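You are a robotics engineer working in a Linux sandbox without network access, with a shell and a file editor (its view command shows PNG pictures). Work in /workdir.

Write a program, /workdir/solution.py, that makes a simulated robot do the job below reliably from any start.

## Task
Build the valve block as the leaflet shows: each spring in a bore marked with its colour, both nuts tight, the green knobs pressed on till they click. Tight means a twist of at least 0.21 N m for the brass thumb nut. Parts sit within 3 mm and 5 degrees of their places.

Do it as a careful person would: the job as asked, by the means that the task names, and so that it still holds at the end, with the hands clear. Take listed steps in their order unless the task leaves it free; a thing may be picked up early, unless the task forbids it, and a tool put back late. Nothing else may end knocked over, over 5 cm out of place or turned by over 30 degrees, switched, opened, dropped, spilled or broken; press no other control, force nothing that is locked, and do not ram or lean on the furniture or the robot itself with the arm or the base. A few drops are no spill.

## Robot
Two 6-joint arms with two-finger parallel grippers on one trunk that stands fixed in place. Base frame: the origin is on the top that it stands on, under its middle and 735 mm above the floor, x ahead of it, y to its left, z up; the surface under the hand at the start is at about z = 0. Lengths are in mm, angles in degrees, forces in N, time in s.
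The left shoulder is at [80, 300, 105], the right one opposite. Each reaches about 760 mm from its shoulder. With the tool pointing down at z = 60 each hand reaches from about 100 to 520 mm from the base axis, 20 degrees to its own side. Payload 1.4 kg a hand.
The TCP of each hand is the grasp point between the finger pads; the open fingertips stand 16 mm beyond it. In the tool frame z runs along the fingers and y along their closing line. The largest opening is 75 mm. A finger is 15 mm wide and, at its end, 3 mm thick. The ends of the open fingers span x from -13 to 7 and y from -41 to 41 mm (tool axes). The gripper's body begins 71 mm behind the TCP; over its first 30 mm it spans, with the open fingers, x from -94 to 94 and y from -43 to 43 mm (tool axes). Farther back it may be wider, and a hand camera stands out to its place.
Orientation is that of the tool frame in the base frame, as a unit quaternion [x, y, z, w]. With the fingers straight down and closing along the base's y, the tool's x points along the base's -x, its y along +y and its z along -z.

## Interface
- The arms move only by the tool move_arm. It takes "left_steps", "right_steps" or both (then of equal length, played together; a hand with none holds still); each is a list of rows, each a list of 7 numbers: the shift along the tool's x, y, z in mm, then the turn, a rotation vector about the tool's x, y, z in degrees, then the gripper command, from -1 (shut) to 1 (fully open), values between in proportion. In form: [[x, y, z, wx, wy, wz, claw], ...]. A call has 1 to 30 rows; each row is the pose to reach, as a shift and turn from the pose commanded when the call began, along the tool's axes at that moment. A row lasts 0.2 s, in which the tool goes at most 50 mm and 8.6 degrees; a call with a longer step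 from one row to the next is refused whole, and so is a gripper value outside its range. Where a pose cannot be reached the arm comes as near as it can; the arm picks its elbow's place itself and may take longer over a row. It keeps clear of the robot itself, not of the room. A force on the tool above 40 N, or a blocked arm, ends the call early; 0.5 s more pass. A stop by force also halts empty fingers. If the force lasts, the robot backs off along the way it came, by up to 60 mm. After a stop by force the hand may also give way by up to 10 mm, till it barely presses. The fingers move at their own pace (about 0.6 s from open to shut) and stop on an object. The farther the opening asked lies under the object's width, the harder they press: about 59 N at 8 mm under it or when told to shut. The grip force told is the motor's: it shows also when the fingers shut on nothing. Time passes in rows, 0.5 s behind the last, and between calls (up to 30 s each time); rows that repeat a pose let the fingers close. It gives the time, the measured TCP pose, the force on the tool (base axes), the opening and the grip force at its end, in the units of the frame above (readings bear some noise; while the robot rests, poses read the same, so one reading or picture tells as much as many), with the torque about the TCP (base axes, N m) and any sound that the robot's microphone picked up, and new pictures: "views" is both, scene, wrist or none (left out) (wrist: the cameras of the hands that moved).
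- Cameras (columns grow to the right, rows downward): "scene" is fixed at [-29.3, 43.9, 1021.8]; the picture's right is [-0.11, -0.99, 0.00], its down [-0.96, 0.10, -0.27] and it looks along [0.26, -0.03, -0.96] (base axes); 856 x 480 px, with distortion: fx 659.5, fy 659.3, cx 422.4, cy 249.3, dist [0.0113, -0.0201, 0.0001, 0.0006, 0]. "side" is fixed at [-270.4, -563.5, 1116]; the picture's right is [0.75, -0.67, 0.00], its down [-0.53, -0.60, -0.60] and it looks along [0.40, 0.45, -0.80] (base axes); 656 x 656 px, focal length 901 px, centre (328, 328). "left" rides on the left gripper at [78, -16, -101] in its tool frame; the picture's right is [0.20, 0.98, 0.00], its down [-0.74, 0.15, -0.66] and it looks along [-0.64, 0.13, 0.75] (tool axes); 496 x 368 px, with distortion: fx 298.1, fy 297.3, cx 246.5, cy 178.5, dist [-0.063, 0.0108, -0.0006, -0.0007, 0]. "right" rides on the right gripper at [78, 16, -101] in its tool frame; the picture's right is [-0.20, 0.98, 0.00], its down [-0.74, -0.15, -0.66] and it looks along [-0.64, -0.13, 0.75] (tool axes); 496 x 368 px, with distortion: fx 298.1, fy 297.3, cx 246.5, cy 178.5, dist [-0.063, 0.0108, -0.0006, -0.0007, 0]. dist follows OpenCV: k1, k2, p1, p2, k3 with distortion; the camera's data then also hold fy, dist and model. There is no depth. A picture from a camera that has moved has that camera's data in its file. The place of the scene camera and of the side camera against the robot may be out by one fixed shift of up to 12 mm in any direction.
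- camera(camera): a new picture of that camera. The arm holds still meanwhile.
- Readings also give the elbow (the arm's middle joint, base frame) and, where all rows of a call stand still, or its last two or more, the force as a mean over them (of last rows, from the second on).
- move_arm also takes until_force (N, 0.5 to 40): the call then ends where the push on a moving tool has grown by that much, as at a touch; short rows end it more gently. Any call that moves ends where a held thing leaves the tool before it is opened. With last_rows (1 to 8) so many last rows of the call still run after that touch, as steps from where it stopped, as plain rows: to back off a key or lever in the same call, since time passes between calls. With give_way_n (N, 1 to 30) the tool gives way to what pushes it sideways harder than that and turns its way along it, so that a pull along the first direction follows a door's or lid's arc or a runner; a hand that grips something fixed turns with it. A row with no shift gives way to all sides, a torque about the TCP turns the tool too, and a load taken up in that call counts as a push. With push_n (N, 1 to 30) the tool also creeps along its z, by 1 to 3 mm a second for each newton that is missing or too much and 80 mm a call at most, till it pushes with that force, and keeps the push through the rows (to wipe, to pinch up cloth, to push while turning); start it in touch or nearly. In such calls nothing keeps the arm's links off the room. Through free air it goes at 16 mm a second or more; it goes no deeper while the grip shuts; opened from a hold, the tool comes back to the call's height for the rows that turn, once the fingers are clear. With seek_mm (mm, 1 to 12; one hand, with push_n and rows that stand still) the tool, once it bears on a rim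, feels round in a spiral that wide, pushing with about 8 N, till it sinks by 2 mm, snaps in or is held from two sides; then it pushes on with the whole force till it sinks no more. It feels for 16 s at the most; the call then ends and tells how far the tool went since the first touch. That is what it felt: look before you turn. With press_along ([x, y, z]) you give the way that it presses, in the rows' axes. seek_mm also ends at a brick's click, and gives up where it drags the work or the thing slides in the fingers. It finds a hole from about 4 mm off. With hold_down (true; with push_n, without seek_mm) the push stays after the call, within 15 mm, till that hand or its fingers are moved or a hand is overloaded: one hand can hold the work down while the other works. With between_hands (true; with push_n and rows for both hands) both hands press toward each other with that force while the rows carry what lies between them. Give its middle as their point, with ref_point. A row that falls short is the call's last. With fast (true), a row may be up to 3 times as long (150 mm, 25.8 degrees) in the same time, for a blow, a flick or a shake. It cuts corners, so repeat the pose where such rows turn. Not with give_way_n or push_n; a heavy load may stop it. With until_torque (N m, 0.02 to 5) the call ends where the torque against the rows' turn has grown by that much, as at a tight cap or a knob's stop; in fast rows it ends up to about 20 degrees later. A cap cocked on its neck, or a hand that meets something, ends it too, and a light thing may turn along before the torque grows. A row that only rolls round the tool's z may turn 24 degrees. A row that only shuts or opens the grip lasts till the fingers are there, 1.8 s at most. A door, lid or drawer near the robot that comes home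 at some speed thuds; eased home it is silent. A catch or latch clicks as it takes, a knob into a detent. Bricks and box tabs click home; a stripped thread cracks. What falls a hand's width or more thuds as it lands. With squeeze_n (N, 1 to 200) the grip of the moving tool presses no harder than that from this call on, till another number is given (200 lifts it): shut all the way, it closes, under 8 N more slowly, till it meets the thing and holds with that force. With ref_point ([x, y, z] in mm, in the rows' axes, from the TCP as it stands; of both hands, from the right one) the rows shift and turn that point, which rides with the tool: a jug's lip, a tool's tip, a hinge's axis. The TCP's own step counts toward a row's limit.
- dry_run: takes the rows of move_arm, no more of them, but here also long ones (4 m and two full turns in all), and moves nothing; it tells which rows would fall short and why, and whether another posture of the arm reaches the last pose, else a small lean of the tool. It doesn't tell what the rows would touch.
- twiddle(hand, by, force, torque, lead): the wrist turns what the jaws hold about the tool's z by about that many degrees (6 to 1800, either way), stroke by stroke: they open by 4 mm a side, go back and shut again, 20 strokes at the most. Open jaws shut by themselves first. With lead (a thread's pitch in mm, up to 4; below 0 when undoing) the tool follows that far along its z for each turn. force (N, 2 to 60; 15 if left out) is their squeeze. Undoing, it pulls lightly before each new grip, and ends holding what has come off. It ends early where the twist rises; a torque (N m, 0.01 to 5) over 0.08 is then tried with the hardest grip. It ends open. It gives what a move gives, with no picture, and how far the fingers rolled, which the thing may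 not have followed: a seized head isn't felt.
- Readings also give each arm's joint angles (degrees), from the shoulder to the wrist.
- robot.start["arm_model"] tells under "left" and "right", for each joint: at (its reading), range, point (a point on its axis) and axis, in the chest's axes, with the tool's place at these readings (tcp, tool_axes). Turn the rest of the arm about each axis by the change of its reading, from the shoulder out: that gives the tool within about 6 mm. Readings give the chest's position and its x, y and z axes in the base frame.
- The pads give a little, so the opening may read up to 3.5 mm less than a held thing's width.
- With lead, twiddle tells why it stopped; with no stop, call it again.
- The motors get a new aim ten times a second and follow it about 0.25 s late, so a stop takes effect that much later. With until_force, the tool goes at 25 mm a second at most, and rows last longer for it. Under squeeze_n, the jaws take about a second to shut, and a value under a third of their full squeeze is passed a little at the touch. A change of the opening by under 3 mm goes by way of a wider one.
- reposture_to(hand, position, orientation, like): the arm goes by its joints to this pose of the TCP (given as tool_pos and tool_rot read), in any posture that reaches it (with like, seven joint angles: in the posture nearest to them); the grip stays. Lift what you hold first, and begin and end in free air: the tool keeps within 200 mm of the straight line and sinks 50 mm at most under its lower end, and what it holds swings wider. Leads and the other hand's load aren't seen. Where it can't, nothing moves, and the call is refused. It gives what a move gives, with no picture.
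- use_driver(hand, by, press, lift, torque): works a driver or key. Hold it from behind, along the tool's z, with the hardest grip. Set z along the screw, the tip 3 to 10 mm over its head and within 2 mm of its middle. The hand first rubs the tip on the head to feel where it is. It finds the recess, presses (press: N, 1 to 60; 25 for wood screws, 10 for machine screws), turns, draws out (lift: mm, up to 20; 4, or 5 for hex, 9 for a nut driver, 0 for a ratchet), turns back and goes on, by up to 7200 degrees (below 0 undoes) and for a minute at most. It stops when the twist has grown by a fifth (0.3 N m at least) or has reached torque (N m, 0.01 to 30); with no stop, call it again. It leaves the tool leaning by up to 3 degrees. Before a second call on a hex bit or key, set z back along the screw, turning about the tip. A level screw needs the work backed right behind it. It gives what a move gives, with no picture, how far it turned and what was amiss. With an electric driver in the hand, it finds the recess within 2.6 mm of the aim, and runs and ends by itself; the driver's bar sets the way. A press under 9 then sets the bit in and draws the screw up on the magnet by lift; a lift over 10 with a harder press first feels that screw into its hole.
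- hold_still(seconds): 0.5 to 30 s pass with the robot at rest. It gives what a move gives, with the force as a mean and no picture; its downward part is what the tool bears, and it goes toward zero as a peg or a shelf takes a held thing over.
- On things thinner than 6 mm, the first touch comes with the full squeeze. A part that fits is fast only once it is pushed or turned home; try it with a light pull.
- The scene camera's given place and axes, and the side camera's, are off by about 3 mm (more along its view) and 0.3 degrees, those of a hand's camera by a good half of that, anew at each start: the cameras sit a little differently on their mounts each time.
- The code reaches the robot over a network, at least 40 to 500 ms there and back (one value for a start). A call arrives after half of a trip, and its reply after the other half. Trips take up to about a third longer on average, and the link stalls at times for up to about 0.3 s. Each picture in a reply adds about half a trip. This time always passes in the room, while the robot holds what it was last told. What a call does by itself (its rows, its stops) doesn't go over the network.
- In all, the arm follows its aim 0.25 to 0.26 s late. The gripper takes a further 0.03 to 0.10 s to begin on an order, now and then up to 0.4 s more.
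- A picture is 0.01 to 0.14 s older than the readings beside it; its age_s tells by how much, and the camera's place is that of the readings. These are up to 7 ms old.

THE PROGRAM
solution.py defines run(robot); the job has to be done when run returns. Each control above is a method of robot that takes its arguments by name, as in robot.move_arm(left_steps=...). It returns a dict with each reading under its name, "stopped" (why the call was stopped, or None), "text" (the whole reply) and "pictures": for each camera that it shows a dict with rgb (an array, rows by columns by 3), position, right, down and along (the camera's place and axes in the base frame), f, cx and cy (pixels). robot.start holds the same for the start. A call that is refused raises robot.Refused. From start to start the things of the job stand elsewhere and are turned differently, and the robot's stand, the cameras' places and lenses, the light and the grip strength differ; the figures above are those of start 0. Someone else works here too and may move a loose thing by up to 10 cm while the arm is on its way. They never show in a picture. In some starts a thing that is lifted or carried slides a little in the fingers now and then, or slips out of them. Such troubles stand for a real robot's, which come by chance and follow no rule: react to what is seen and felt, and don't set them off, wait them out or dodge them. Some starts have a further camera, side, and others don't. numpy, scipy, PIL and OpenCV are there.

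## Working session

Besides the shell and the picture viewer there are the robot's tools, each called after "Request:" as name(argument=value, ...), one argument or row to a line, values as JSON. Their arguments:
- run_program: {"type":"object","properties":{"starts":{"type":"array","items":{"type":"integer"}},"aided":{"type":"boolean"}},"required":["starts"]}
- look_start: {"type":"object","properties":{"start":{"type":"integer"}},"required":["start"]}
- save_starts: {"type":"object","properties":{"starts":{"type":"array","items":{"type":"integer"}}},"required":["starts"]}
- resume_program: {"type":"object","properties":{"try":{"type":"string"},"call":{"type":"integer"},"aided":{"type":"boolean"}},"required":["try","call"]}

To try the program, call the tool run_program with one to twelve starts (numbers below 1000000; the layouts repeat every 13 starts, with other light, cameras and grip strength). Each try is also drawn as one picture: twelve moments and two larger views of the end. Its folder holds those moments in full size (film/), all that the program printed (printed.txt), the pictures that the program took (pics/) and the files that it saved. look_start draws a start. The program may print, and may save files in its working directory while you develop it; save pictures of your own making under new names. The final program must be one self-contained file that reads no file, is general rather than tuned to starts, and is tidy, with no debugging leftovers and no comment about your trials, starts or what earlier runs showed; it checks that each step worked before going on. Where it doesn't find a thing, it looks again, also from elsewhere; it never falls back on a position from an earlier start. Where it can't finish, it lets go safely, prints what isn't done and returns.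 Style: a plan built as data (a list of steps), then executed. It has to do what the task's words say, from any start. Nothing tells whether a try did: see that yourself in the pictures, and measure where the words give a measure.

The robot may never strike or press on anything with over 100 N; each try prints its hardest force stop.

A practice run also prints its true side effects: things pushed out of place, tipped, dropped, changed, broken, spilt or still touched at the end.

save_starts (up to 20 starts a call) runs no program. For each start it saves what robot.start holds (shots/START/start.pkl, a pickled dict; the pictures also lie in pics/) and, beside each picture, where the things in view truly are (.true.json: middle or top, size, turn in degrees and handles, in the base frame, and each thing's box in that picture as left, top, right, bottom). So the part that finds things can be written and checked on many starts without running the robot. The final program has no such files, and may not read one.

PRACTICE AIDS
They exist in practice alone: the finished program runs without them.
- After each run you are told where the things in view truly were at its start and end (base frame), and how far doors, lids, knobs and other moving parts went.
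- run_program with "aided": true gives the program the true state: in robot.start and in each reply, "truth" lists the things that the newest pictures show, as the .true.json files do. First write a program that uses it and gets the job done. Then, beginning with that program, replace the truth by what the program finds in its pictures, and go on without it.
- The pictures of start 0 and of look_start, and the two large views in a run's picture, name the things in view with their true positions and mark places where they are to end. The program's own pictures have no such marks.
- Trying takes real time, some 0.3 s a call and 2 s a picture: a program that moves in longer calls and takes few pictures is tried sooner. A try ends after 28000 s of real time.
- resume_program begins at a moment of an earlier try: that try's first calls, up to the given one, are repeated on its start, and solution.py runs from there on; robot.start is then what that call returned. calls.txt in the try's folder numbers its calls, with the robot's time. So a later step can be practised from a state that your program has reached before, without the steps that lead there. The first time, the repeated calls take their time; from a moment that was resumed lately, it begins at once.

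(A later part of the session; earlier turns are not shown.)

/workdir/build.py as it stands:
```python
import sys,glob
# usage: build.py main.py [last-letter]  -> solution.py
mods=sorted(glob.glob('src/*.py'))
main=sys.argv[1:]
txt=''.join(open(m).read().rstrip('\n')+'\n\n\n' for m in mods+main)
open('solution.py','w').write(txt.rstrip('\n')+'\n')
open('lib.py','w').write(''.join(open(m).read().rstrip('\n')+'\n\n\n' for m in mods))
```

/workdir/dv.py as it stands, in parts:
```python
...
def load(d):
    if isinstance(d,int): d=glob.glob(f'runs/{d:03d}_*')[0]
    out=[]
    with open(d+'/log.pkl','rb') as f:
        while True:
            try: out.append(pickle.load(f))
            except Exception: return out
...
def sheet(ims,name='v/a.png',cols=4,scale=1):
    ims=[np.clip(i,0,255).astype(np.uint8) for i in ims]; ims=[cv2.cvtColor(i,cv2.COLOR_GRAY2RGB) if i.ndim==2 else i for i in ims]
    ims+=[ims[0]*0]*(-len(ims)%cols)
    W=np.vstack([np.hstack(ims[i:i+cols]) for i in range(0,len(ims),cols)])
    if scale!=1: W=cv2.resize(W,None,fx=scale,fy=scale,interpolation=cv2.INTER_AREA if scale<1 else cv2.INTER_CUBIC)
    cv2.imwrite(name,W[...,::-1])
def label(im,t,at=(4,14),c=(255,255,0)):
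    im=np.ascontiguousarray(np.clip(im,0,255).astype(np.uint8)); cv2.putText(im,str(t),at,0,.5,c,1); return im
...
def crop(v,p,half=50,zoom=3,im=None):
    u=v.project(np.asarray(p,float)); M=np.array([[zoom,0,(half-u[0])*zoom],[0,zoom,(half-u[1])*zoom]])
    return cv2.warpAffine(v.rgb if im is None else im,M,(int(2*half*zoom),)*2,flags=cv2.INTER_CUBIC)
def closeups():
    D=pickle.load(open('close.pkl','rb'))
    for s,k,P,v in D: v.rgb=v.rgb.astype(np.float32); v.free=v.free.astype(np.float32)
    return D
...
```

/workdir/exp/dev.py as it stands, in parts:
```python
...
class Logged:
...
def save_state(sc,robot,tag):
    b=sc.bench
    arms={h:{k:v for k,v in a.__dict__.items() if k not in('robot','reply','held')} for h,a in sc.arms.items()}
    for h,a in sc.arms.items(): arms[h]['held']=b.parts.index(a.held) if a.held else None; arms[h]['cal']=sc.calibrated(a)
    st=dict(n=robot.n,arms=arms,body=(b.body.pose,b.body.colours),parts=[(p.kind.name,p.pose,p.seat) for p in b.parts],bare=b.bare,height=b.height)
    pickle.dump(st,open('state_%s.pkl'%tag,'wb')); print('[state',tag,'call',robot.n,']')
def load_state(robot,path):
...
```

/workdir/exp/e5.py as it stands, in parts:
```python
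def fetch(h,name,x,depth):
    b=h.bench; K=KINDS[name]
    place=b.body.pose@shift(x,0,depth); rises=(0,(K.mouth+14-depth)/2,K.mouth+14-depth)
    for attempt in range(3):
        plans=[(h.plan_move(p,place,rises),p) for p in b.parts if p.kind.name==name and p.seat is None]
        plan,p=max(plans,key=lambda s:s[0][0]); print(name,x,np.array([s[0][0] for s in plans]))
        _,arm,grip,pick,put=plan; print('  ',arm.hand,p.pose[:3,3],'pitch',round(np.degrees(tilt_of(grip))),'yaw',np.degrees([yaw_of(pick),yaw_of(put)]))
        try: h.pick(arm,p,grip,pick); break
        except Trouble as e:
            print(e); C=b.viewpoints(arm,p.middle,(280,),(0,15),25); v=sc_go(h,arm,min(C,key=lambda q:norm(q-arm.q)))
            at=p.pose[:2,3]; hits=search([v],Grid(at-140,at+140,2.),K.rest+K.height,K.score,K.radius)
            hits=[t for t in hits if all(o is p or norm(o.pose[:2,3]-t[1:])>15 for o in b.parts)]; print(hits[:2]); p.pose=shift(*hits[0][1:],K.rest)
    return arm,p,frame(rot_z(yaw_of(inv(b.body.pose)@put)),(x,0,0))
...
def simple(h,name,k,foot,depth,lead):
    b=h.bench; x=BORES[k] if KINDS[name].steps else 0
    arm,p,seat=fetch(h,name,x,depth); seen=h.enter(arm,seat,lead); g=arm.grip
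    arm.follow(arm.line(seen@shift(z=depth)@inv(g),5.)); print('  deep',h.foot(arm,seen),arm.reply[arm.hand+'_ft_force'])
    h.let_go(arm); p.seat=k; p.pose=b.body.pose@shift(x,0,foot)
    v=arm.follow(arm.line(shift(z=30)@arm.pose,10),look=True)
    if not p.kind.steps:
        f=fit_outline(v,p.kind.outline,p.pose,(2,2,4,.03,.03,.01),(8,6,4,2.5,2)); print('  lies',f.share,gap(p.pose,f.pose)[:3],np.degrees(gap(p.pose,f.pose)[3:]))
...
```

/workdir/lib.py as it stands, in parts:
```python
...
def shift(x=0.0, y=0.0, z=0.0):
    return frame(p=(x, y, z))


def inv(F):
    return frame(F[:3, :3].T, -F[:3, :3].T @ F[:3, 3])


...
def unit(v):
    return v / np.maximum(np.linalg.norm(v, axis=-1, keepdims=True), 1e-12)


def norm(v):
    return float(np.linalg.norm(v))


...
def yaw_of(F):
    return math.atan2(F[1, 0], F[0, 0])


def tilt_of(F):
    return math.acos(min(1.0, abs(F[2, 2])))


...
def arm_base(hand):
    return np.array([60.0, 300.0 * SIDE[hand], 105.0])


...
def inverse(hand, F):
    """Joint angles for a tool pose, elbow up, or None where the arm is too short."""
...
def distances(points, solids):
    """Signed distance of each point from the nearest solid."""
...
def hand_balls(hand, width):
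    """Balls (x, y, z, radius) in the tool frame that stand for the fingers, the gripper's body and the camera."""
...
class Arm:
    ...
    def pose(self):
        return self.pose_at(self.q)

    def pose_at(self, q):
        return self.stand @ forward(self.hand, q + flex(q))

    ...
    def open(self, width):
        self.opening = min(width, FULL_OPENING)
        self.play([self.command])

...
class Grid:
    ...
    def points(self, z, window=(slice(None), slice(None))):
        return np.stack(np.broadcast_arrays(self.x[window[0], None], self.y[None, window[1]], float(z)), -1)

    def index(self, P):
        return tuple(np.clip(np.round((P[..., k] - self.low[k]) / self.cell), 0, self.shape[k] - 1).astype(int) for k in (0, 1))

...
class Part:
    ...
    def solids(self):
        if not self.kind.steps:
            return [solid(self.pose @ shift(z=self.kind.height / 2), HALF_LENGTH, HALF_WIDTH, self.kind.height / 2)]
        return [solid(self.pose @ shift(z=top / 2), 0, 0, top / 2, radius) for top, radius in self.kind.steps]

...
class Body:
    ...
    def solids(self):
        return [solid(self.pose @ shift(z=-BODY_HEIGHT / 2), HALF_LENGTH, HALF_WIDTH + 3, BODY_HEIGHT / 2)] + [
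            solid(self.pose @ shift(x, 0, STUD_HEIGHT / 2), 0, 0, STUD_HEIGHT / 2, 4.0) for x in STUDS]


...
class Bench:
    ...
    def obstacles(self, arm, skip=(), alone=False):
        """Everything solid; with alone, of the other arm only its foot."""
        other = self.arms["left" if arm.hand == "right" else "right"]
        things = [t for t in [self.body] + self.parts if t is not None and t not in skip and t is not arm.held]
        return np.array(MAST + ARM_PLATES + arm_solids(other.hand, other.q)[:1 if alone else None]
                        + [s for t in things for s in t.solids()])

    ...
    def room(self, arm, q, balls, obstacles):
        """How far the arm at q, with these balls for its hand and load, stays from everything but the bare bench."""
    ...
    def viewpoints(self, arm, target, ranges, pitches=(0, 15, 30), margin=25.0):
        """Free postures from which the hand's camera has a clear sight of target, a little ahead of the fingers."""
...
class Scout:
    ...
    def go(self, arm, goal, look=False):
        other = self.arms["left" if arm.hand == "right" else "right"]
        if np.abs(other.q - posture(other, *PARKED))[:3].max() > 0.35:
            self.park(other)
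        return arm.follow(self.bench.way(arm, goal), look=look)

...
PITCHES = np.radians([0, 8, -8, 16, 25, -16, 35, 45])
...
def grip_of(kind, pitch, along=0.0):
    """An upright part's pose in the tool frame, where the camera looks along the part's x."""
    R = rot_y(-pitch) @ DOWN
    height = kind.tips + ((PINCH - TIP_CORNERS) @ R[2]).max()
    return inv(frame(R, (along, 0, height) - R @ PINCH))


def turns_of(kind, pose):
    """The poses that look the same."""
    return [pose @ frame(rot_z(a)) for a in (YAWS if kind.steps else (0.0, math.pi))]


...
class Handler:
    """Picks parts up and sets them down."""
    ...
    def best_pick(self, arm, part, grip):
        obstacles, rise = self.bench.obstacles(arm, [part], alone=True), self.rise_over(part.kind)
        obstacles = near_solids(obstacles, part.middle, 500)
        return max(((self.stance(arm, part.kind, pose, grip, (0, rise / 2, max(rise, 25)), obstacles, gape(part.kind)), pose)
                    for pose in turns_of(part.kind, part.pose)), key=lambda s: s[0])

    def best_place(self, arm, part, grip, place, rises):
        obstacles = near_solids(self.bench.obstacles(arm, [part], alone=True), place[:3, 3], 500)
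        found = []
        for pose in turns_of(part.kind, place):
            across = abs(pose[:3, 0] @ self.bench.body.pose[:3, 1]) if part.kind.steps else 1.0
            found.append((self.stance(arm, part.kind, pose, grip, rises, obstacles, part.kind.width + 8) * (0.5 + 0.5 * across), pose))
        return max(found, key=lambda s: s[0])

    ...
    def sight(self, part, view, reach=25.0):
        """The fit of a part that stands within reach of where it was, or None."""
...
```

Request:
run_program(
  starts=[2],
)

```text
start 2: the program ran to its end; ended at 570 s after 194 calls; force stops 0; side effects: none; picture: runs/014_start2/film.png
truly, at the start (base frame, mm): valve liner middle [194.0, 35.0, 22.0], turned 84.0 degrees; valve spring middle [248.0, -204.0, 29.0], turned -91.0 degrees; valve spool middle [301.0, -165.0, 37.0], turned -91.0 degrees; valve liner middle [209.0, 164.0, 22.0], turned 97.0 degrees; valve spring middle [249.0, -164.0, 29.0], turned -91.0 degrees; valve spool middle [300.0, -205.0, 37.0], turned -91.0 degrees; valve liner middle [322.0, 37.0, 22.0], turned -25.0 degrees; valve spring middle [248.0, -244.0, 29.0], turned -91.0 degrees; valve spool middle [300.0, -245.0, 37.0], turned -91.0 degrees; valve liner middle [420.0, 58.0, 22.0], turned 78.0 degrees; valve spring middle [247.0, -284.0, 29.0], turned -91.0 degrees; valve spool middle [299.0, -285.0, 37.0], turned -91.0 degrees; fibre gasket middle [315.0, 262.0, 15.0], turned -85.0 degrees; valve cover middle [418.0, -101.0, 6.0], turned -77.0 degrees; spool knob middle [329.0, -44.0, 8.0], turned -169.0 degrees; spool knob middle [496.0, -324.0, 8.0], turned 12.0 degrees
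truly, at the end (base frame, mm): valve liner middle [260.0, -57.0, 30.0], turned -6.0 degrees; valve spring middle [259.0, -57.0, 17.0], turned -116.0 degrees; valve spool middle [260.0, -57.0, 58.0], turned -121.0 degrees; valve liner middle [260.0, 19.0, 30.0], turned 127.0 degrees; valve spring middle [260.0, 20.0, 17.0], turned -141.0 degrees; valve spool middle [260.0, -19.0, 58.0], turned -121.0 degrees; valve liner middle [260.0, -19.0, 30.0], turned -5.0 degrees; valve spring middle [260.0, -19.0, 17.0], turned -112.0 degrees; valve spool middle [260.0, 19.0, 58.0], turned 69.0 degrees; valve liner middle [260.0, 57.0, 30.0], turned 99.0 degrees; valve spring middle [260.0, 58.0, 17.0], turned -111.0 degrees; valve spool middle [260.0, 57.0, 58.0], turned 79.0 degrees; fibre gasket middle [315.0, 262.0, 15.0], turned -85.0 degrees; valve cover middle [418.0, -101.0, 6.0], turned -77.0 degrees; spool knob middle [329.0, -44.0, 8.0], turned -169.0 degrees; spool knob middle [496.0, -324.0, 8.0], turned 12.0 degrees
5 -0.01]
  width 6.5 51.5 [-0.49 -0.36 -0.74]
  grip 0.64 25 [-0.38  0.11  0.05] [ 0.01 -0.04  0.  ] w 6.5
  grip 0.89 34 [-0.13  0.03  0.09] [ 0.01 -0.05  0.  ] w 6.5
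  body 1.0 246 [-0.68  0.8   0.31] [0.02 0.05 0.15]
  grip 0.89 34 [-0.05  0.    0.02] [ 0.   -0.02  0.  ] w 6.5
  body 1.0 254 [-0.41  0.58  0.19] [0.06 0.04 0.04]
  over miss [-0.51  0.2   1.04] -0.06893062079957463
  peck 0 [ 0.11  0.07 -5.95] [1.2, 1.5, -0.1]
  deep [ -0.21   0.03 -21.14] [0.1, -0.1, 1.1]
spool -19.0 [0.95 0.95 0.95]
   right [ 300. -206.    5.] pitch 0 yaw [20.   -9.94]
  sight spool 0.86 32 [-0.03 -1.57 -0.05] [-0.   -0.01  0.  ]
  down miss [-0.82 -0.39 -0.32] [-0.08  0.13 -0.08]
  width 6.4 53.1 [-0.82 -0.6  -0.32]
  grip 0.65 24 [-0.59  0.14 -0.01] [ 0.02  0.01 -0.  ] w 6.4
  grip 0.84 32 [0.09 0.03 0.15] [ 0.   -0.04 -0.  ] w 6.4
  body 0.98 232 [ 0.84  0.15 -0.03] [ 0.1   0.08 -0.04]
  grip 0.73 27 [-0.21 -0.02 -0.03] [-0.   -0.01  0.  ] w 6.4
  body 0.99 240 [0.63 0.16 0.01] [ 0.12  0.09 -0.1 ]
  over miss [ 0.37 -0.29  0.72] -0.01370289389471889
  peck 0 [-0.31  0.02 -5.42] [2.4, 2.9, 0.2]
  deep [  0.32  -0.3  -22.11] [0.5, 0.8, 0.8]
spool 19.0 [0.92 0.92]
   right [ 300. -248.    5.] pitch 0 yaw [ 10.   170.06]
  sight spool 0.89 33 [-0.55  0.3  -0.04] [ 0.   -0.01  0.  ]
  down miss [ 0.38  0.1  -0.46] [ 0.01  0.23 -0.  ]
  width 6.8 42.9 [ 0.48  0.1  -0.46]
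  grip 0.66 25 [-0.51  0.13  0.02] [ 0.02 -0.01 -0.  ] w 6.8
  grip 0.92 36 [0.07 0.05 0.24] [ 0.   -0.11 -0.  ] w 6.8
  body 0.88 206 [ 0.83 -0.53 -0.07] [ 0.02 -0.1   0.04]
  grip 0.85 33 [-0.03 -0.04  0.  ] [-0.   -0.02  0.  ] w 6.8
  body 0.91 225 [ 0.29 -0.29  0.17] [ 0.05 -0.11  0.08]
  over miss [-0.14  0.52  0.66] 0.060973086523023544
  peck 0 [ 0.34  0.07 -3.18] [1.0, 0.7, 0.8]
  deep [  0.17  -0.65 -21.37] [1.2, 1.1, 0.1]
spool 57.0 [0.84]
   right [ 300. -288.    5.] pitch 8 yaw [  0.   170.06]
  sight spool 0.65 24 [-1.93  0.69 -0.03] [ 0.   -0.01  0.  ]
  down miss [-0.17 -0.15 -0.16] [-0.05 -0.12 -0.01]
  width 6.7 47.6 [-0.08 -0.15 -0.06]
  grip 0.84 32 [-0.62  0.03  0.01] [ 0.01 -0.18  0.  ] w 6.7
  grip 0.71 27 [0.09 0.1  0.18] [ 0.01 -0.15  0.  ] w 6.7
  body 0.85 188 [ 0.51 -0.16  0.44] [ 0.09 -0.13  0.12]
  grip 0.53 20 [-0.26  0.02  0.  ] [ 0.   -0.05  0.  ] w 6.7
  body 0.85 191 [ 0.58 -0.13  0.41] [ 0.08 -0.16  0.06]
  over miss [ 0.44 -0.23  0.97] -0.05950845093890307
  peck 0 [ 0.96  0.19 -5.48] [0.9, 1.0, 0.2]
  deep [  0.66   0.08 -21.6 ] [0.4, 0.9, 0.9]
[state spool call 194 ]
```

```bash
cd /workdir && ls runs/014_start2 && tail -5 runs/014_start2/calls.txt && grep -c peck runs/014_start2/printed.txt && grep peck runs/014_start2/printed.txt
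```

```text
calls.txt
film
film.png
log.pkl
pics
printed.txt
solution.py
state_liner.pkl
state_spool.pkl
state_spring.pkl
state_survey.pkl
190 562.6 s move_arm
191 564.6 s move_arm
192 566.3 s move_arm
193 567.7 s move_arm
194 569.7 s move_arm
12
  peck 0 [-0.09  0.24 -7.05] [1.7, 1.5, 0.4]
  peck 0 [ 0.07  0.23 -9.25] [0.4, 1.4, -1.0]
  peck 0 [ -0.59   0.02 -10.25] [0.8, -1.5, -0.2]
  peck 0 [-0.97  0.33 -8.77] [2.0, -1.8, -0.2]
  peck 0 [-0.02 -0.18 -7.27] [1.8, 2.2, 1.2]
  peck 0 [ 0.3   0.36 -5.97] [-0.2, -0.2, 0.8]
  peck 0 [ 0.47  0.26 -5.32] [-0.2, 0.7, 1.0]
  peck 0 [-0.05  0.55 -5.57] [1.7, 1.7, 0.7]
  peck 0 [ 0.11  0.07 -5.95] [1.2, 1.5, -0.1]
  peck 0 [-0.31  0.02 -5.42] [2.4, 2.9, 0.2]
  peck 0 [ 0.34  0.07 -3.18] [1.0, 0.7, 0.8]
  peck 0 [ 0.96  0.19 -5.48] [0.9, 1.0, 0.2]
```

View /workdir/runs/014_start2/film.png

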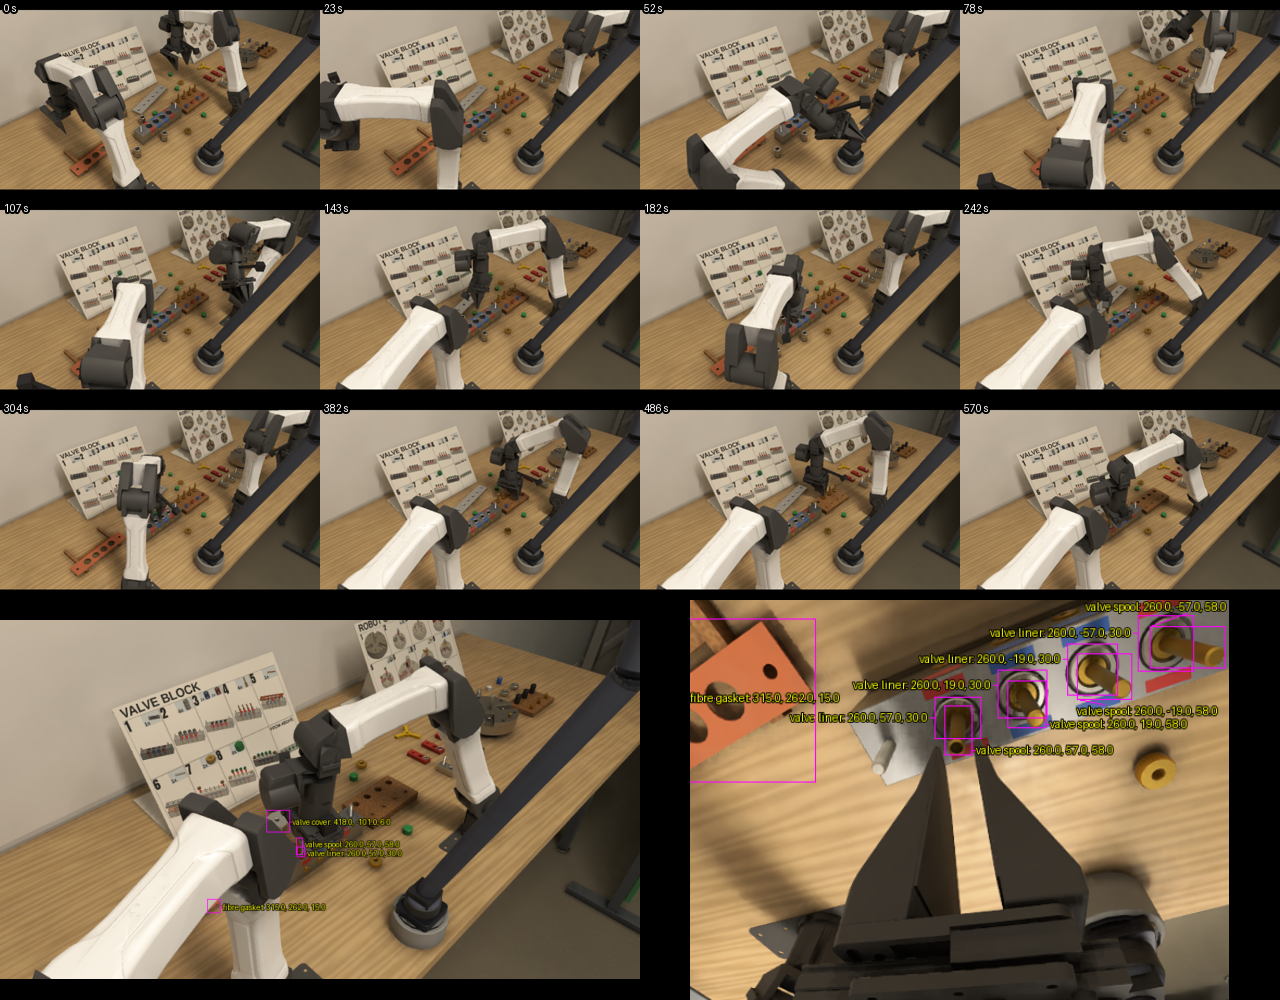

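```bash
cd /workdir && cat > exp/e6.py <<'EOF'
def closelook(h,p):
    b=h.bench
    arm=min(h.arms.values(),key=lambda a:norm(arm_base(a.hand)-p.middle))
    C=b.viewpoints(arm,p.middle,(230,),(0,15),25)
    C.sort(key=lambda q:abs(arm.pose_at(q)[:3,0]@p.pose[:3,0]))
    for q in C[:1]+[q for q in C if abs(arm.pose_at(q)[:3,0]@p.pose[:3,0])>.9][:1]:
        v=h.scout.go(arm,q,look=True); f=h.sight(p,v)
        if f: p.pose=f.pose
    print(p.kind.name,p.pose[:3,3],np.degrees([yaw_of(p.pose),tilt_of(p.pose)]))
def run(robot):
    robot=Logged(robot); sc=load_state(robot,'/workdir/runs/014_start2/state_spool.pkl'); b=sc.bench; h=Handler(sc)
    g=[p for p in b.parts if p.kind.name=='gasket'][0]; c=[p for p in b.parts if p.kind.name=='cover'][0]
    closelook(h,g); closelook(h,c)
    m=distances(b.grid.points(14).reshape(-1,3),g.solids()).reshape(b.grid.shape)<25
    b.height[m]=0; levels=(np.arange(66)+.5)*5; b.field=(ndimage.distance_transform_edt(levels>b.height[...,None])-.5).astype(np.float32)*5
    save_state(sc,robot,'looked')
    simple(h,'gasket',0,0,3.5,8); save_state(sc,robot,'gasket')
    simple(h,'cover',0,2,2.5,14); save_state(sc,robot,'cover')
EOF
python3 build.py exp/dev.py exp/e6.py
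```

```text
(no output)
```

Request:
resume_program(
  try="014_start2",
  call=194,
)

```text
start 2: the program crashed; ended at 610 s after 8 calls; force stops 0; side effects: none; picture: runs/015_start2/film.png
truly, at the start (base frame, mm): valve liner middle [194.0, 35.0, 22.0], turned 84.0 degrees; valve spring middle [248.0, -204.0, 29.0], turned -91.0 degrees; valve spool middle [301.0, -165.0, 37.0], turned -91.0 degrees; valve liner middle [209.0, 164.0, 22.0], turned 97.0 degrees; valve spring middle [249.0, -164.0, 29.0], turned -91.0 degrees; valve spool middle [300.0, -205.0, 37.0], turned -91.0 degrees; valve liner middle [322.0, 37.0, 22.0], turned -25.0 degrees; valve spring middle [248.0, -244.0, 29.0], turned -91.0 degrees; valve spool middle [300.0, -245.0, 37.0], turned -91.0 degrees; valve liner middle [420.0, 58.0, 22.0], turned 78.0 degrees; valve spring middle [247.0, -284.0, 29.0], turned -91.0 degrees; valve spool middle [299.0, -285.0, 37.0], turned -91.0 degrees; fibre gasket middle [315.0, 262.0, 15.0], turned -85.0 degrees; valve cover middle [418.0, -101.0, 6.0], turned -77.0 degrees; spool knob middle [329.0, -44.0, 8.0], turned -169.0 degrees; spool knob middle [496.0, -324.0, 8.0], turned 12.0 degrees
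truly, at the end (base frame, mm): valve liner middle [260.0, -57.0, 30.0], turned -6.0 degrees; valve spring middle [259.0, -57.0, 17.0], turned -116.0 degrees; valve spool middle [260.0, -57.0, 58.0], turned -121.0 degrees; valve liner middle [260.0, 19.0, 30.0], turned 127.0 degrees; valve spring middle [260.0, 20.0, 17.0], turned -141.0 degrees; valve spool middle [260.0, -19.0, 58.0], turned -121.0 degrees; valve liner middle [260.0, -19.0, 30.0], turned -5.0 degrees; valve spring middle [260.0, -19.0, 17.0], turned -112.0 degrees; valve spool middle [260.0, 19.0, 58.0], turned 69.0 degrees; valve liner middle [260.0, 57.0, 30.0], turned 99.0 degrees; valve spring middle [260.0, 58.0, 17.0], turned -111.0 degrees; valve spool middle [260.0, 57.0, 58.0], turned 79.0 degrees; fibre gasket middle [315.0, 262.0, 15.0], turned -85.0 degrees; valve cover middle [418.0, -101.0, 6.0], turned -77.0 degrees; spool knob middle [329.0, -44.0, 8.0], turned -169.0 degrees; spool knob middle [496.0, -324.0, 8.0], turned 12.0 degrees
  sight gasket 0.8 155 [-1.63 -1.36 -1.09] [-0.38 -0.38  1.52]
  sight gasket 0.84 108 [ 0.53  0.23 -1.66] [-0.1  -0.23  0.32]
gasket [312.9  258.87  11.25] [94.84  0.79]
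  sight cover 0.94 146 [ 3.92  1.61 -0.96] [ 0.26 -0.95  1.5 ]
  sight cover 0.9 77 [0.33 0.24 1.15] [0.13 0.47 0.13]
cover [ 418.25 -102.15    0.2 ] [103.63   0.62]
[state looked call 202 ]
Traceback (most recent call last):
  File "solution.py", line 1589, in run
    simple(h,'gasket',0,0,3.5,8); save_state(sc,robot,'gasket')
    ^^^^^^
NameError: name 'simple' is not defined. Did you mean: 'sample'?
```

```bash
cd /workdir && python3 - <<'EOF'
t=open('exp/e5.py').read()
i=t.index('def run(robot)')
open('exp/common.py','w').write(t[:i])
open('exp/e5.py','w').write(t[i:])
EOF
python3 build.py exp/dev.py exp/common.py exp/e6.py
```

```text
(no output)
```

Request:
resume_program(
  try="014_start2",
  call=194,
)

```text
start 2: the program crashed; ended at 610 s after 8 calls; force stops 0; side effects: none; picture: runs/016_start2/film.png
truly, at the start (base frame, mm): valve liner middle [194.0, 35.0, 22.0], turned 84.0 degrees; valve spring middle [248.0, -204.0, 29.0], turned -91.0 degrees; valve spool middle [301.0, -165.0, 37.0], turned -91.0 degrees; valve liner middle [209.0, 164.0, 22.0], turned 97.0 degrees; valve spring middle [249.0, -164.0, 29.0], turned -91.0 degrees; valve spool middle [300.0, -205.0, 37.0], turned -91.0 degrees; valve liner middle [322.0, 37.0, 22.0], turned -25.0 degrees; valve spring middle [248.0, -244.0, 29.0], turned -91.0 degrees; valve spool middle [300.0, -245.0, 37.0], turned -91.0 degrees; valve liner middle [420.0, 58.0, 22.0], turned 78.0 degrees; valve spring middle [247.0, -284.0, 29.0], turned -91.0 degrees; valve spool middle [299.0, -285.0, 37.0], turned -91.0 degrees; fibre gasket middle [315.0, 262.0, 15.0], turned -85.0 degrees; valve cover middle [418.0, -101.0, 6.0], turned -77.0 degrees; spool knob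 middle [329.0, -44.0, 8.0], turned -169.0 degrees; spool knob middle [496.0, -324.0, 8.0], turned 12.0 degrees
truly, at the end (base frame, mm): valve liner middle [260.0, -57.0, 30.0], turned -6.0 degrees; valve spool middle [260.0, -57.0, 58.0], turned -121.0 degrees; valve liner middle [260.0, 19.0, 30.0], turned 127.0 degrees; valve spool middle [260.0, -19.0, 58.0], turned -121.0 degrees; valve liner middle [260.0, -19.0, 30.0], turned -5.0 degrees; valve spool middle [260.0, 19.0, 58.0], turned 69.0 degrees; valve liner middle [260.0, 57.0, 30.0], turned 99.0 degrees; valve spool middle [260.0, 57.0, 58.0], turned 79.0 degrees; fibre gasket middle [315.0, 262.0, 15.0], turned -85.0 degrees; valve cover middle [418.0, -101.0, 6.0], turned -77.0 degrees; spool knob middle [329.0, -44.0, 8.0], turned -169.0 degrees; spool knob middle [496.0, -324.0, 8.0], turned 12.0 degrees; spool knob middle [386.0, -253.0, 8.0], turned -151.0 degrees; spool knob middle [168.0, -191.0, 8.0], turned -53.0 degrees; brass thumb nut middle [155.0, -64.0, 8.0], turned -10.0 degrees; brass thumb nut middle [406.0, -306.0, 8.0], turned 166.0 degrees
  sight gasket 0.76 147 [-2.01 -1.44 -1.14] [-0.39 -0.27  1.81]
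  sight gasket 0.87 111 [ 0.91  0.92 -0.7 ] [ 0.06 -1.3   0.08]
gasket [312.9  259.48  12.16] [94.87  1.61]
  sight cover 0.92 143 [ 4.31  0.75 -0.75] [ 0.25 -1.05  1.34]
  sight cover 0.93 80 [0.09 0.52 0.83] [0.15 0.47 0.23]
cover [ 418.4  -102.73    0.08] [103.57   0.72]
[state looked call 202 ]
gasket 0 [0.]
Traceback (most recent call last):
  File "solution.py", line 1613, in run
    simple(h,'gasket',0,0,3.5,8); save_state(sc,robot,'gasket')
    ~~~~~~^^^^^^^^^^^^^^^^^^^^^^
  File "solution.py", line 1589, in simple
    arm,p,seat=fetch(h,name,x,depth); seen=h.enter(arm,seat,lead); g=arm.grip
               ~~~~~^^^^^^^^^^^^^^^^
  File "solution.py", line 1579, in fetch
    _,arm,grip,pick,put=plan; print('  ',arm.hand,p.pose[:3,3],'pitch',round(np.degrees(tilt_of(grip))),'yaw',np.degrees([yaw_of(pick),yaw_of(put)]))
    ^^^^^^^^^^^^^^^^^^^
ValueError: not enough values to unpack (expected 5, got 1)
```

```bash
cd /workdir && cat > t1.py <<'EOF'
from dv import *
exec(open('exp/dev.py').read())
sc=load_state(None,'runs/016_start2/state_looked.pkl'); b=sc.bench; h=Handler(sc)
g=[p for p in b.parts if p.kind.name=='gasket'][0]
for pitch in PITCHES[:4]:
    grip=grip_of(g.kind,pitch)
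    for a in b.arms.values():
        for d in (3.5,5):
            print(np.degrees(pitch),a.hand,h.best_pick(a,g,grip)[0],h.best_place(a,g,grip,b.body.pose@shift(z=d),(0,20,40))[0])
L=load('runs/016_start2')
ims=[r['pictures'][k]['rgb'] for n,kw,r in L[1:] for k in r.get('pictures',{})]
sheet(ims,cols=2,scale=1.5)
for p in b.parts: print(p.kind.name,p.pose[:3,3])
EOF
python3 t1.py
```

```text
0.0 left 0.9518857224405876 0.0
0.0 left 0.9518857224405876 0.0
0.0 right 0.0 0.0
0.0 right 0.0 0.28668148333288157
8.0 left 0.9412278184640925 0.0
8.0 left 0.9412278184640925 0.2606642319175315
8.0 right 0.0 0.0
8.0 right 0.0 0.2900452015657136
-8.0 left 0.9472773088782619 0.0
-8.0 left 0.9472773088782619 0.0
-8.0 right 0.0 0.0
-8.0 right 0.0 0.0
16.0 left 0.9294684946239444 0.0
16.0 left 0.9294684946239444 0.28623053427024325
16.0 right 0.0 0.0
16.0 right 0.0 0.2873655932691963
liner [259.77 -21.23   8.  ]
liner [259.69  54.77   8.  ]
liner [259.81 -59.23   8.  ]
liner [259.73  16.77   8.  ]
red spring [259.69  54.77   8.  ]
red spring [259.81 -59.23   8.  ]
blue spring [259.77 -21.23   8.  ]
blue spring [259.73  16.77   8.  ]
spool [259.73  16.77  26.5 ]
spool [259.77 -21.23  26.5 ]
spool [259.69  54.77  26.5 ]
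spool [259.81 -59.23  26.5 ]
nut [ 406. -308.    0.]
nut [156. -66.   0.]
knob [ 386. -256.    0.]
knob [ 496. -326.    0.]
knob [ 168. -192.    0.]
knob [332. -46.   0.]
gasket [312.9  259.48  12.16]
cover [ 418.4  -102.73    0.08]
```

View /workdir/v/a.png

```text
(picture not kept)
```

```bash
cd /workdir && cat > t1.py <<'EOF'
from dv import *
exec(open('exp/dev.py').read())
sc=load_state(None,'runs/016_start2/state_looked.pkl'); b=sc.bench; h=Handler(sc)
g=[p for p in b.parts if p.kind.name=='gasket'][0]
a=b.arms['left']; print(np.degrees(a.offset))
for pitch in np.radians([0,8]):
  grip=grip_of(g.kind,pitch)
  for P in turns_of(g.kind,b.body.pose@shift(z=5)):
    for r in (0,20,40):
        F=shift(z=r)@P@inv(grip); q=inverse('left',inv(a.stand)@F)
        print(np.degrees(pitch),r,F[:3,3],np.degrees(q-a.offset),b.room(a,q,hand_balls('left',58),b.obstacles(a,[g],alone=True)))
EOF
python3 t1.py
```

```text
[ 0.31 -0.54  0.12 -8.53 -0.74  3.69]
0.0 0 [259.75  -2.73  68.5 ] [-48.31  19.41   5.83  73.95   0.67 134.38] 0.30878331558551864
0.0 20 [259.75  -2.73  88.5 ] [-48.31  18.75   2.11  78.33   0.67 134.37] 18.555206658806362
0.0 40 [259.75  -2.73 108.5 ] [-48.3   18.42  -2.01  82.78   0.67 134.37] 26.436971082873974
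0.0 0 [259.75  -1.73  68.5 ] [-56.24  35.15 -17.32  81.35   0.64 -37.69] 0.5776978978276048
0.0 20 [259.75  -1.73  88.5 ] [-56.24  35.04 -21.7   85.83   0.64 -37.7 ] 18.41887787113021
0.0 40 [259.75  -1.73 108.5 ] [-56.23  35.37 -26.78  90.58   0.64 -37.7 ] 26.713974270201877
8.0 0 [259.75  -4.4   69.18] [-50.91  25.19  -3.31  83.5    5.72 137.24] 0.5070769862454831
8.0 20 [259.75  -4.4   89.18] [-50.91  24.77  -7.27  87.88   5.72 137.24] 18.617004775398737
8.0 40 [259.75  -4.4  109.18] [-50.9   24.7  -11.72  92.4    5.72 137.23] 27.536030326765257
8.0 0 [259.75  -0.07  69.18] [-54.22  28.06  -7.49  72.13  -4.05 -39.43] 0.38813983794193874
8.0 20 [259.75  -0.07  89.18] [-54.22  27.73 -11.57  76.52  -4.05 -39.44] 18.60098708037903
8.0 40 [259.75  -0.07 109.18] [-54.21  27.78 -16.18  81.09  -4.05 -39.44] 27.471519896895146
```

```bash
cd /workdir && sed -i 's/rises=(0,(K.mouth/rises=(0 if K.steps else 4,(K.mouth/' exp/common.py && python3 build.py exp/dev.py exp/common.py exp/e6.py
```

```text
(no output)
```

Request:
resume_program(
  try="014_start2",
  call=194,
)

```text
start 2: the program ran to its end; ended at 699 s after 40 calls; force stops 0; side effects: none; picture: runs/017_start2/film.png
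truly, at the start (base frame, mm): valve liner middle [194.0, 35.0, 22.0], turned 84.0 degrees; valve spring middle [248.0, -204.0, 29.0], turned -91.0 degrees; valve spool middle [301.0, -165.0, 37.0], turned -91.0 degrees; valve liner middle [209.0, 164.0, 22.0], turned 97.0 degrees; valve spring middle [249.0, -164.0, 29.0], turned -91.0 degrees; valve spool middle [300.0, -205.0, 37.0], turned -91.0 degrees; valve liner middle [322.0, 37.0, 22.0], turned -25.0 degrees; valve spring middle [248.0, -244.0, 29.0], turned -91.0 degrees; valve spool middle [300.0, -245.0, 37.0], turned -91.0 degrees; valve liner middle [420.0, 58.0, 22.0], turned 78.0 degrees; valve spring middle [247.0, -284.0, 29.0], turned -91.0 degrees; valve spool middle [299.0, -285.0, 37.0], turned -91.0 degrees; fibre gasket middle [315.0, 262.0, 15.0], turned -85.0 degrees; valve cover middle [418.0, -101.0, 6.0], turned -77.0 degrees; spool knob middle [329.0, -44.0, 8.0], turned -169.0 degrees; spool knob middle [496.0, -324.0, 8.0], turned 12.0 degrees
truly, at the end (base frame, mm): valve liner middle [260.0, -57.0, 30.0], turned -6.0 degrees; valve spool middle [260.0, -57.0, 58.0], turned -121.0 degrees; valve liner middle [260.0, 19.0, 30.0], turned 127.0 degrees; valve spool middle [260.0, -19.0, 58.0], turned -121.0 degrees; valve liner middle [260.0, -19.0, 30.0], turned -5.0 degrees; valve spool middle [260.0, 19.0, 58.0], turned 69.0 degrees; valve liner middle [260.0, 57.0, 30.0], turned 99.0 degrees; valve spool middle [260.0, 57.0, 58.0], turned 79.0 degrees; fibre gasket middle [260.0, 0.0, 51.0], turned -90.0 degrees; valve cover middle [260.0, 0.0, 58.0], turned -90.0 degrees; spool knob middle [329.0, -44.0, 8.0], turned -169.0 degrees; spool knob middle [496.0, -324.0,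 8.0], turned 12.0 degrees; spool knob middle [386.0, -253.0, 8.0], turned -151.0 degrees; spool knob middle [168.0, -191.0, 8.0], turned -53.0 degrees; brass thumb nut middle [155.0, -64.0, 8.0], turned -10.0 degrees; brass thumb nut middle [406.0, -306.0, 8.0], turned 166.0 degrees
  sight gasket 0.81 157 [-1.87 -1.37 -1.07] [-0.35 -0.49  1.79]
  sight gasket 0.89 112 [ 0.86  0.54 -1.38] [0.   0.21 0.06]
gasket [312.99 259.17  11.55] [94.85  0.45]
  sight cover 0.93 145 [ 4.93  0.63 -0.43] [ 0.32 -1.04  1.31]
  sight cover 0.93 81 [-0.45  0.73  0.4 ] [0.07 0.72 0.31]
cover [ 418.47 -102.64   -0.03] [103.62   0.52]
[state looked call 202 ]
gasket 0 [0.43]
   left [312.99 259.17  11.55] pitch 8 yaw [-85.15 -89.94]
  sight gasket 0.79 120 [ 0.54 -0.83 -0.39] [-0.49  0.27 -0.11]
  down miss [ 0.18  0.23 -0.01] [-0.12  0.2   0.36]
  width 49.1 22.2 [ 0.06 -0.02 -0.02]
  grip 0.76 110 [ 0.38 -0.11 -0.24] [-0.02  0.11 -0.12] w 49.1
  grip 0.77 111 [ 0.16 -0.01 -0.4 ] [-0.02  0.18 -0.08] w 49.1
  body 0.6 45 [ 0.41 -2.14  0.12] [-0.22 -0.    0.53]
  over miss [ 0.13  0.58 -1.19] -0.04353957955076768
  peck 0 [-0.04  0.36 23.14] [0.9, -0.3, 0.9]
  deep [-0.09 -0.53  3.73] [0.4, 0.0, 1.1]
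  lies 0.7083333333333334 [-0.18 -1.53 -0.39] [0.04 0.38 0.23]
[state gasket call 219 ]
cover 0 [0.75]
   right [ 418.47 -102.64   -0.03] pitch 8 yaw [103.62  90.06]
  sight cover 0.97 112 [-0.66 -0.05 -0.32] [-0.52 -0.05 -0.21]
  down miss [ 0.16  0.19 -1.8 ] [-0.19  0.13 -0.09]
  width 49.7 58.8 [-0.04  0.59 -1.8 ]
  grip 0.82 94 [-0.36  0.16  0.18] [-0.01 -0.27  0.03] w 49.7
  grip 0.74 85 [ 0.   -0.12 -0.04] [-0.04 -0.01 -0.03] w 49.7
  body 0.0 0 [0. 0. 0.] [0. 0. 0.]
  over miss [ 0.15 -0.56  2.8 ] 0.05253418686731465
  peck 0 [ 0.6  -0.87 26.45] [0.4, 1.5, -2.9]
  deep [-0.43  0.53  3.55] [-0.1, 0.5, -2.7]
  lies 0.7931034482758621 [-0.23  0.27  0.1 ] [ 0.1  -0.12  0.03]
[state cover call 234 ]
```

```bash
cd /workdir && cat > t2.py <<'EOF'
from dv import *
import sys
L=load(sys.argv[1]); a,b=int(sys.argv[2]),int(sys.argv[3]); cols=int(sys.argv[4]) if len(sys.argv)>4 else 3
ims=[label(r['pictures'][k]['rgb'],n) for n,(nm,kw,r) in enumerate(L) if a<=n<=b and n for k in r.get('pictures',{})]
sheet(ims,cols=cols,scale=float(sys.argv[5]) if len(sys.argv)>5 else 1)
EOF
cp t2.py pv.py; python3 pv.py runs/017_start2 9 99; tail -3 runs/017_start2/calls.txt
```

```text
232 695.2 s move_arm
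233 696.6 s move_arm
234 698.6 s move_arm
```

View /workdir/v/a.png

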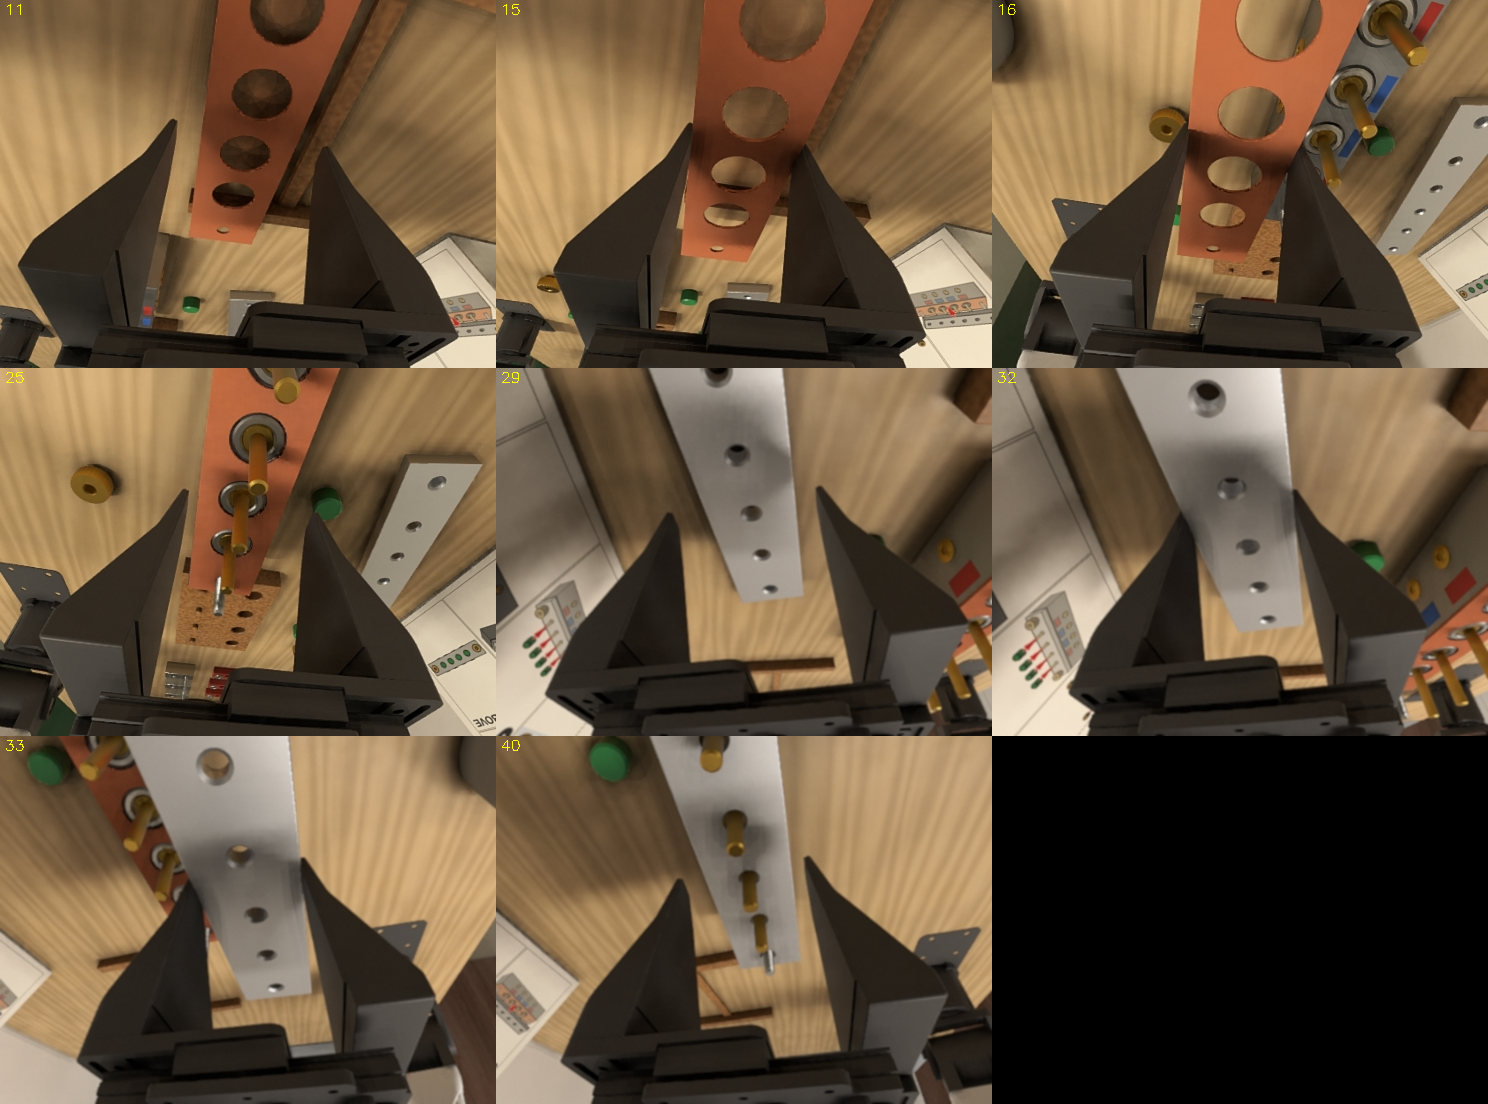

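```bash
cd /workdir && cat > t3.py <<'EOF'
from dv import *
import json
for f in glob.glob('shots/*/pics/*.true.json'):
    for t in json.load(open(f))['things']:
        if 'nut' in t['name'] or 'body' in t['name'] or 'block' in t['name']: print(f,t); break
D=closeups(); ims=[]
for s,k,P,v in D:
    if k=='nut': ims.append(label(crop(v,P[:3,3]+(0,0,6),40,4),'%d %.0f'%(s,np.degrees(math.acos(unit(v.pose[:3,3]-P[:3,3])[2])))))
L=load('runs/017_start2')
for n,c in ((15,(52,283)),(25,(93,116))):
    im=list(L[n][2]['pictures'].values())[0]['rgb']; M=np.array([[8,0,(20-c[0])*8],[0,8,(20-c[1])*8]],float); ims.append(cv2.warpAffine(np.asarray(im),M,(320,320),flags=cv2.INTER_CUBIC))
im=list(load('runs/016_start2')[4][2]['pictures'].values())[0]['rgb'] if 0 else None
sheet(ims[-12:],cols=4)
EOF
python3 t3.py | cut -c1-400 | head
```

```text
(no output)
```

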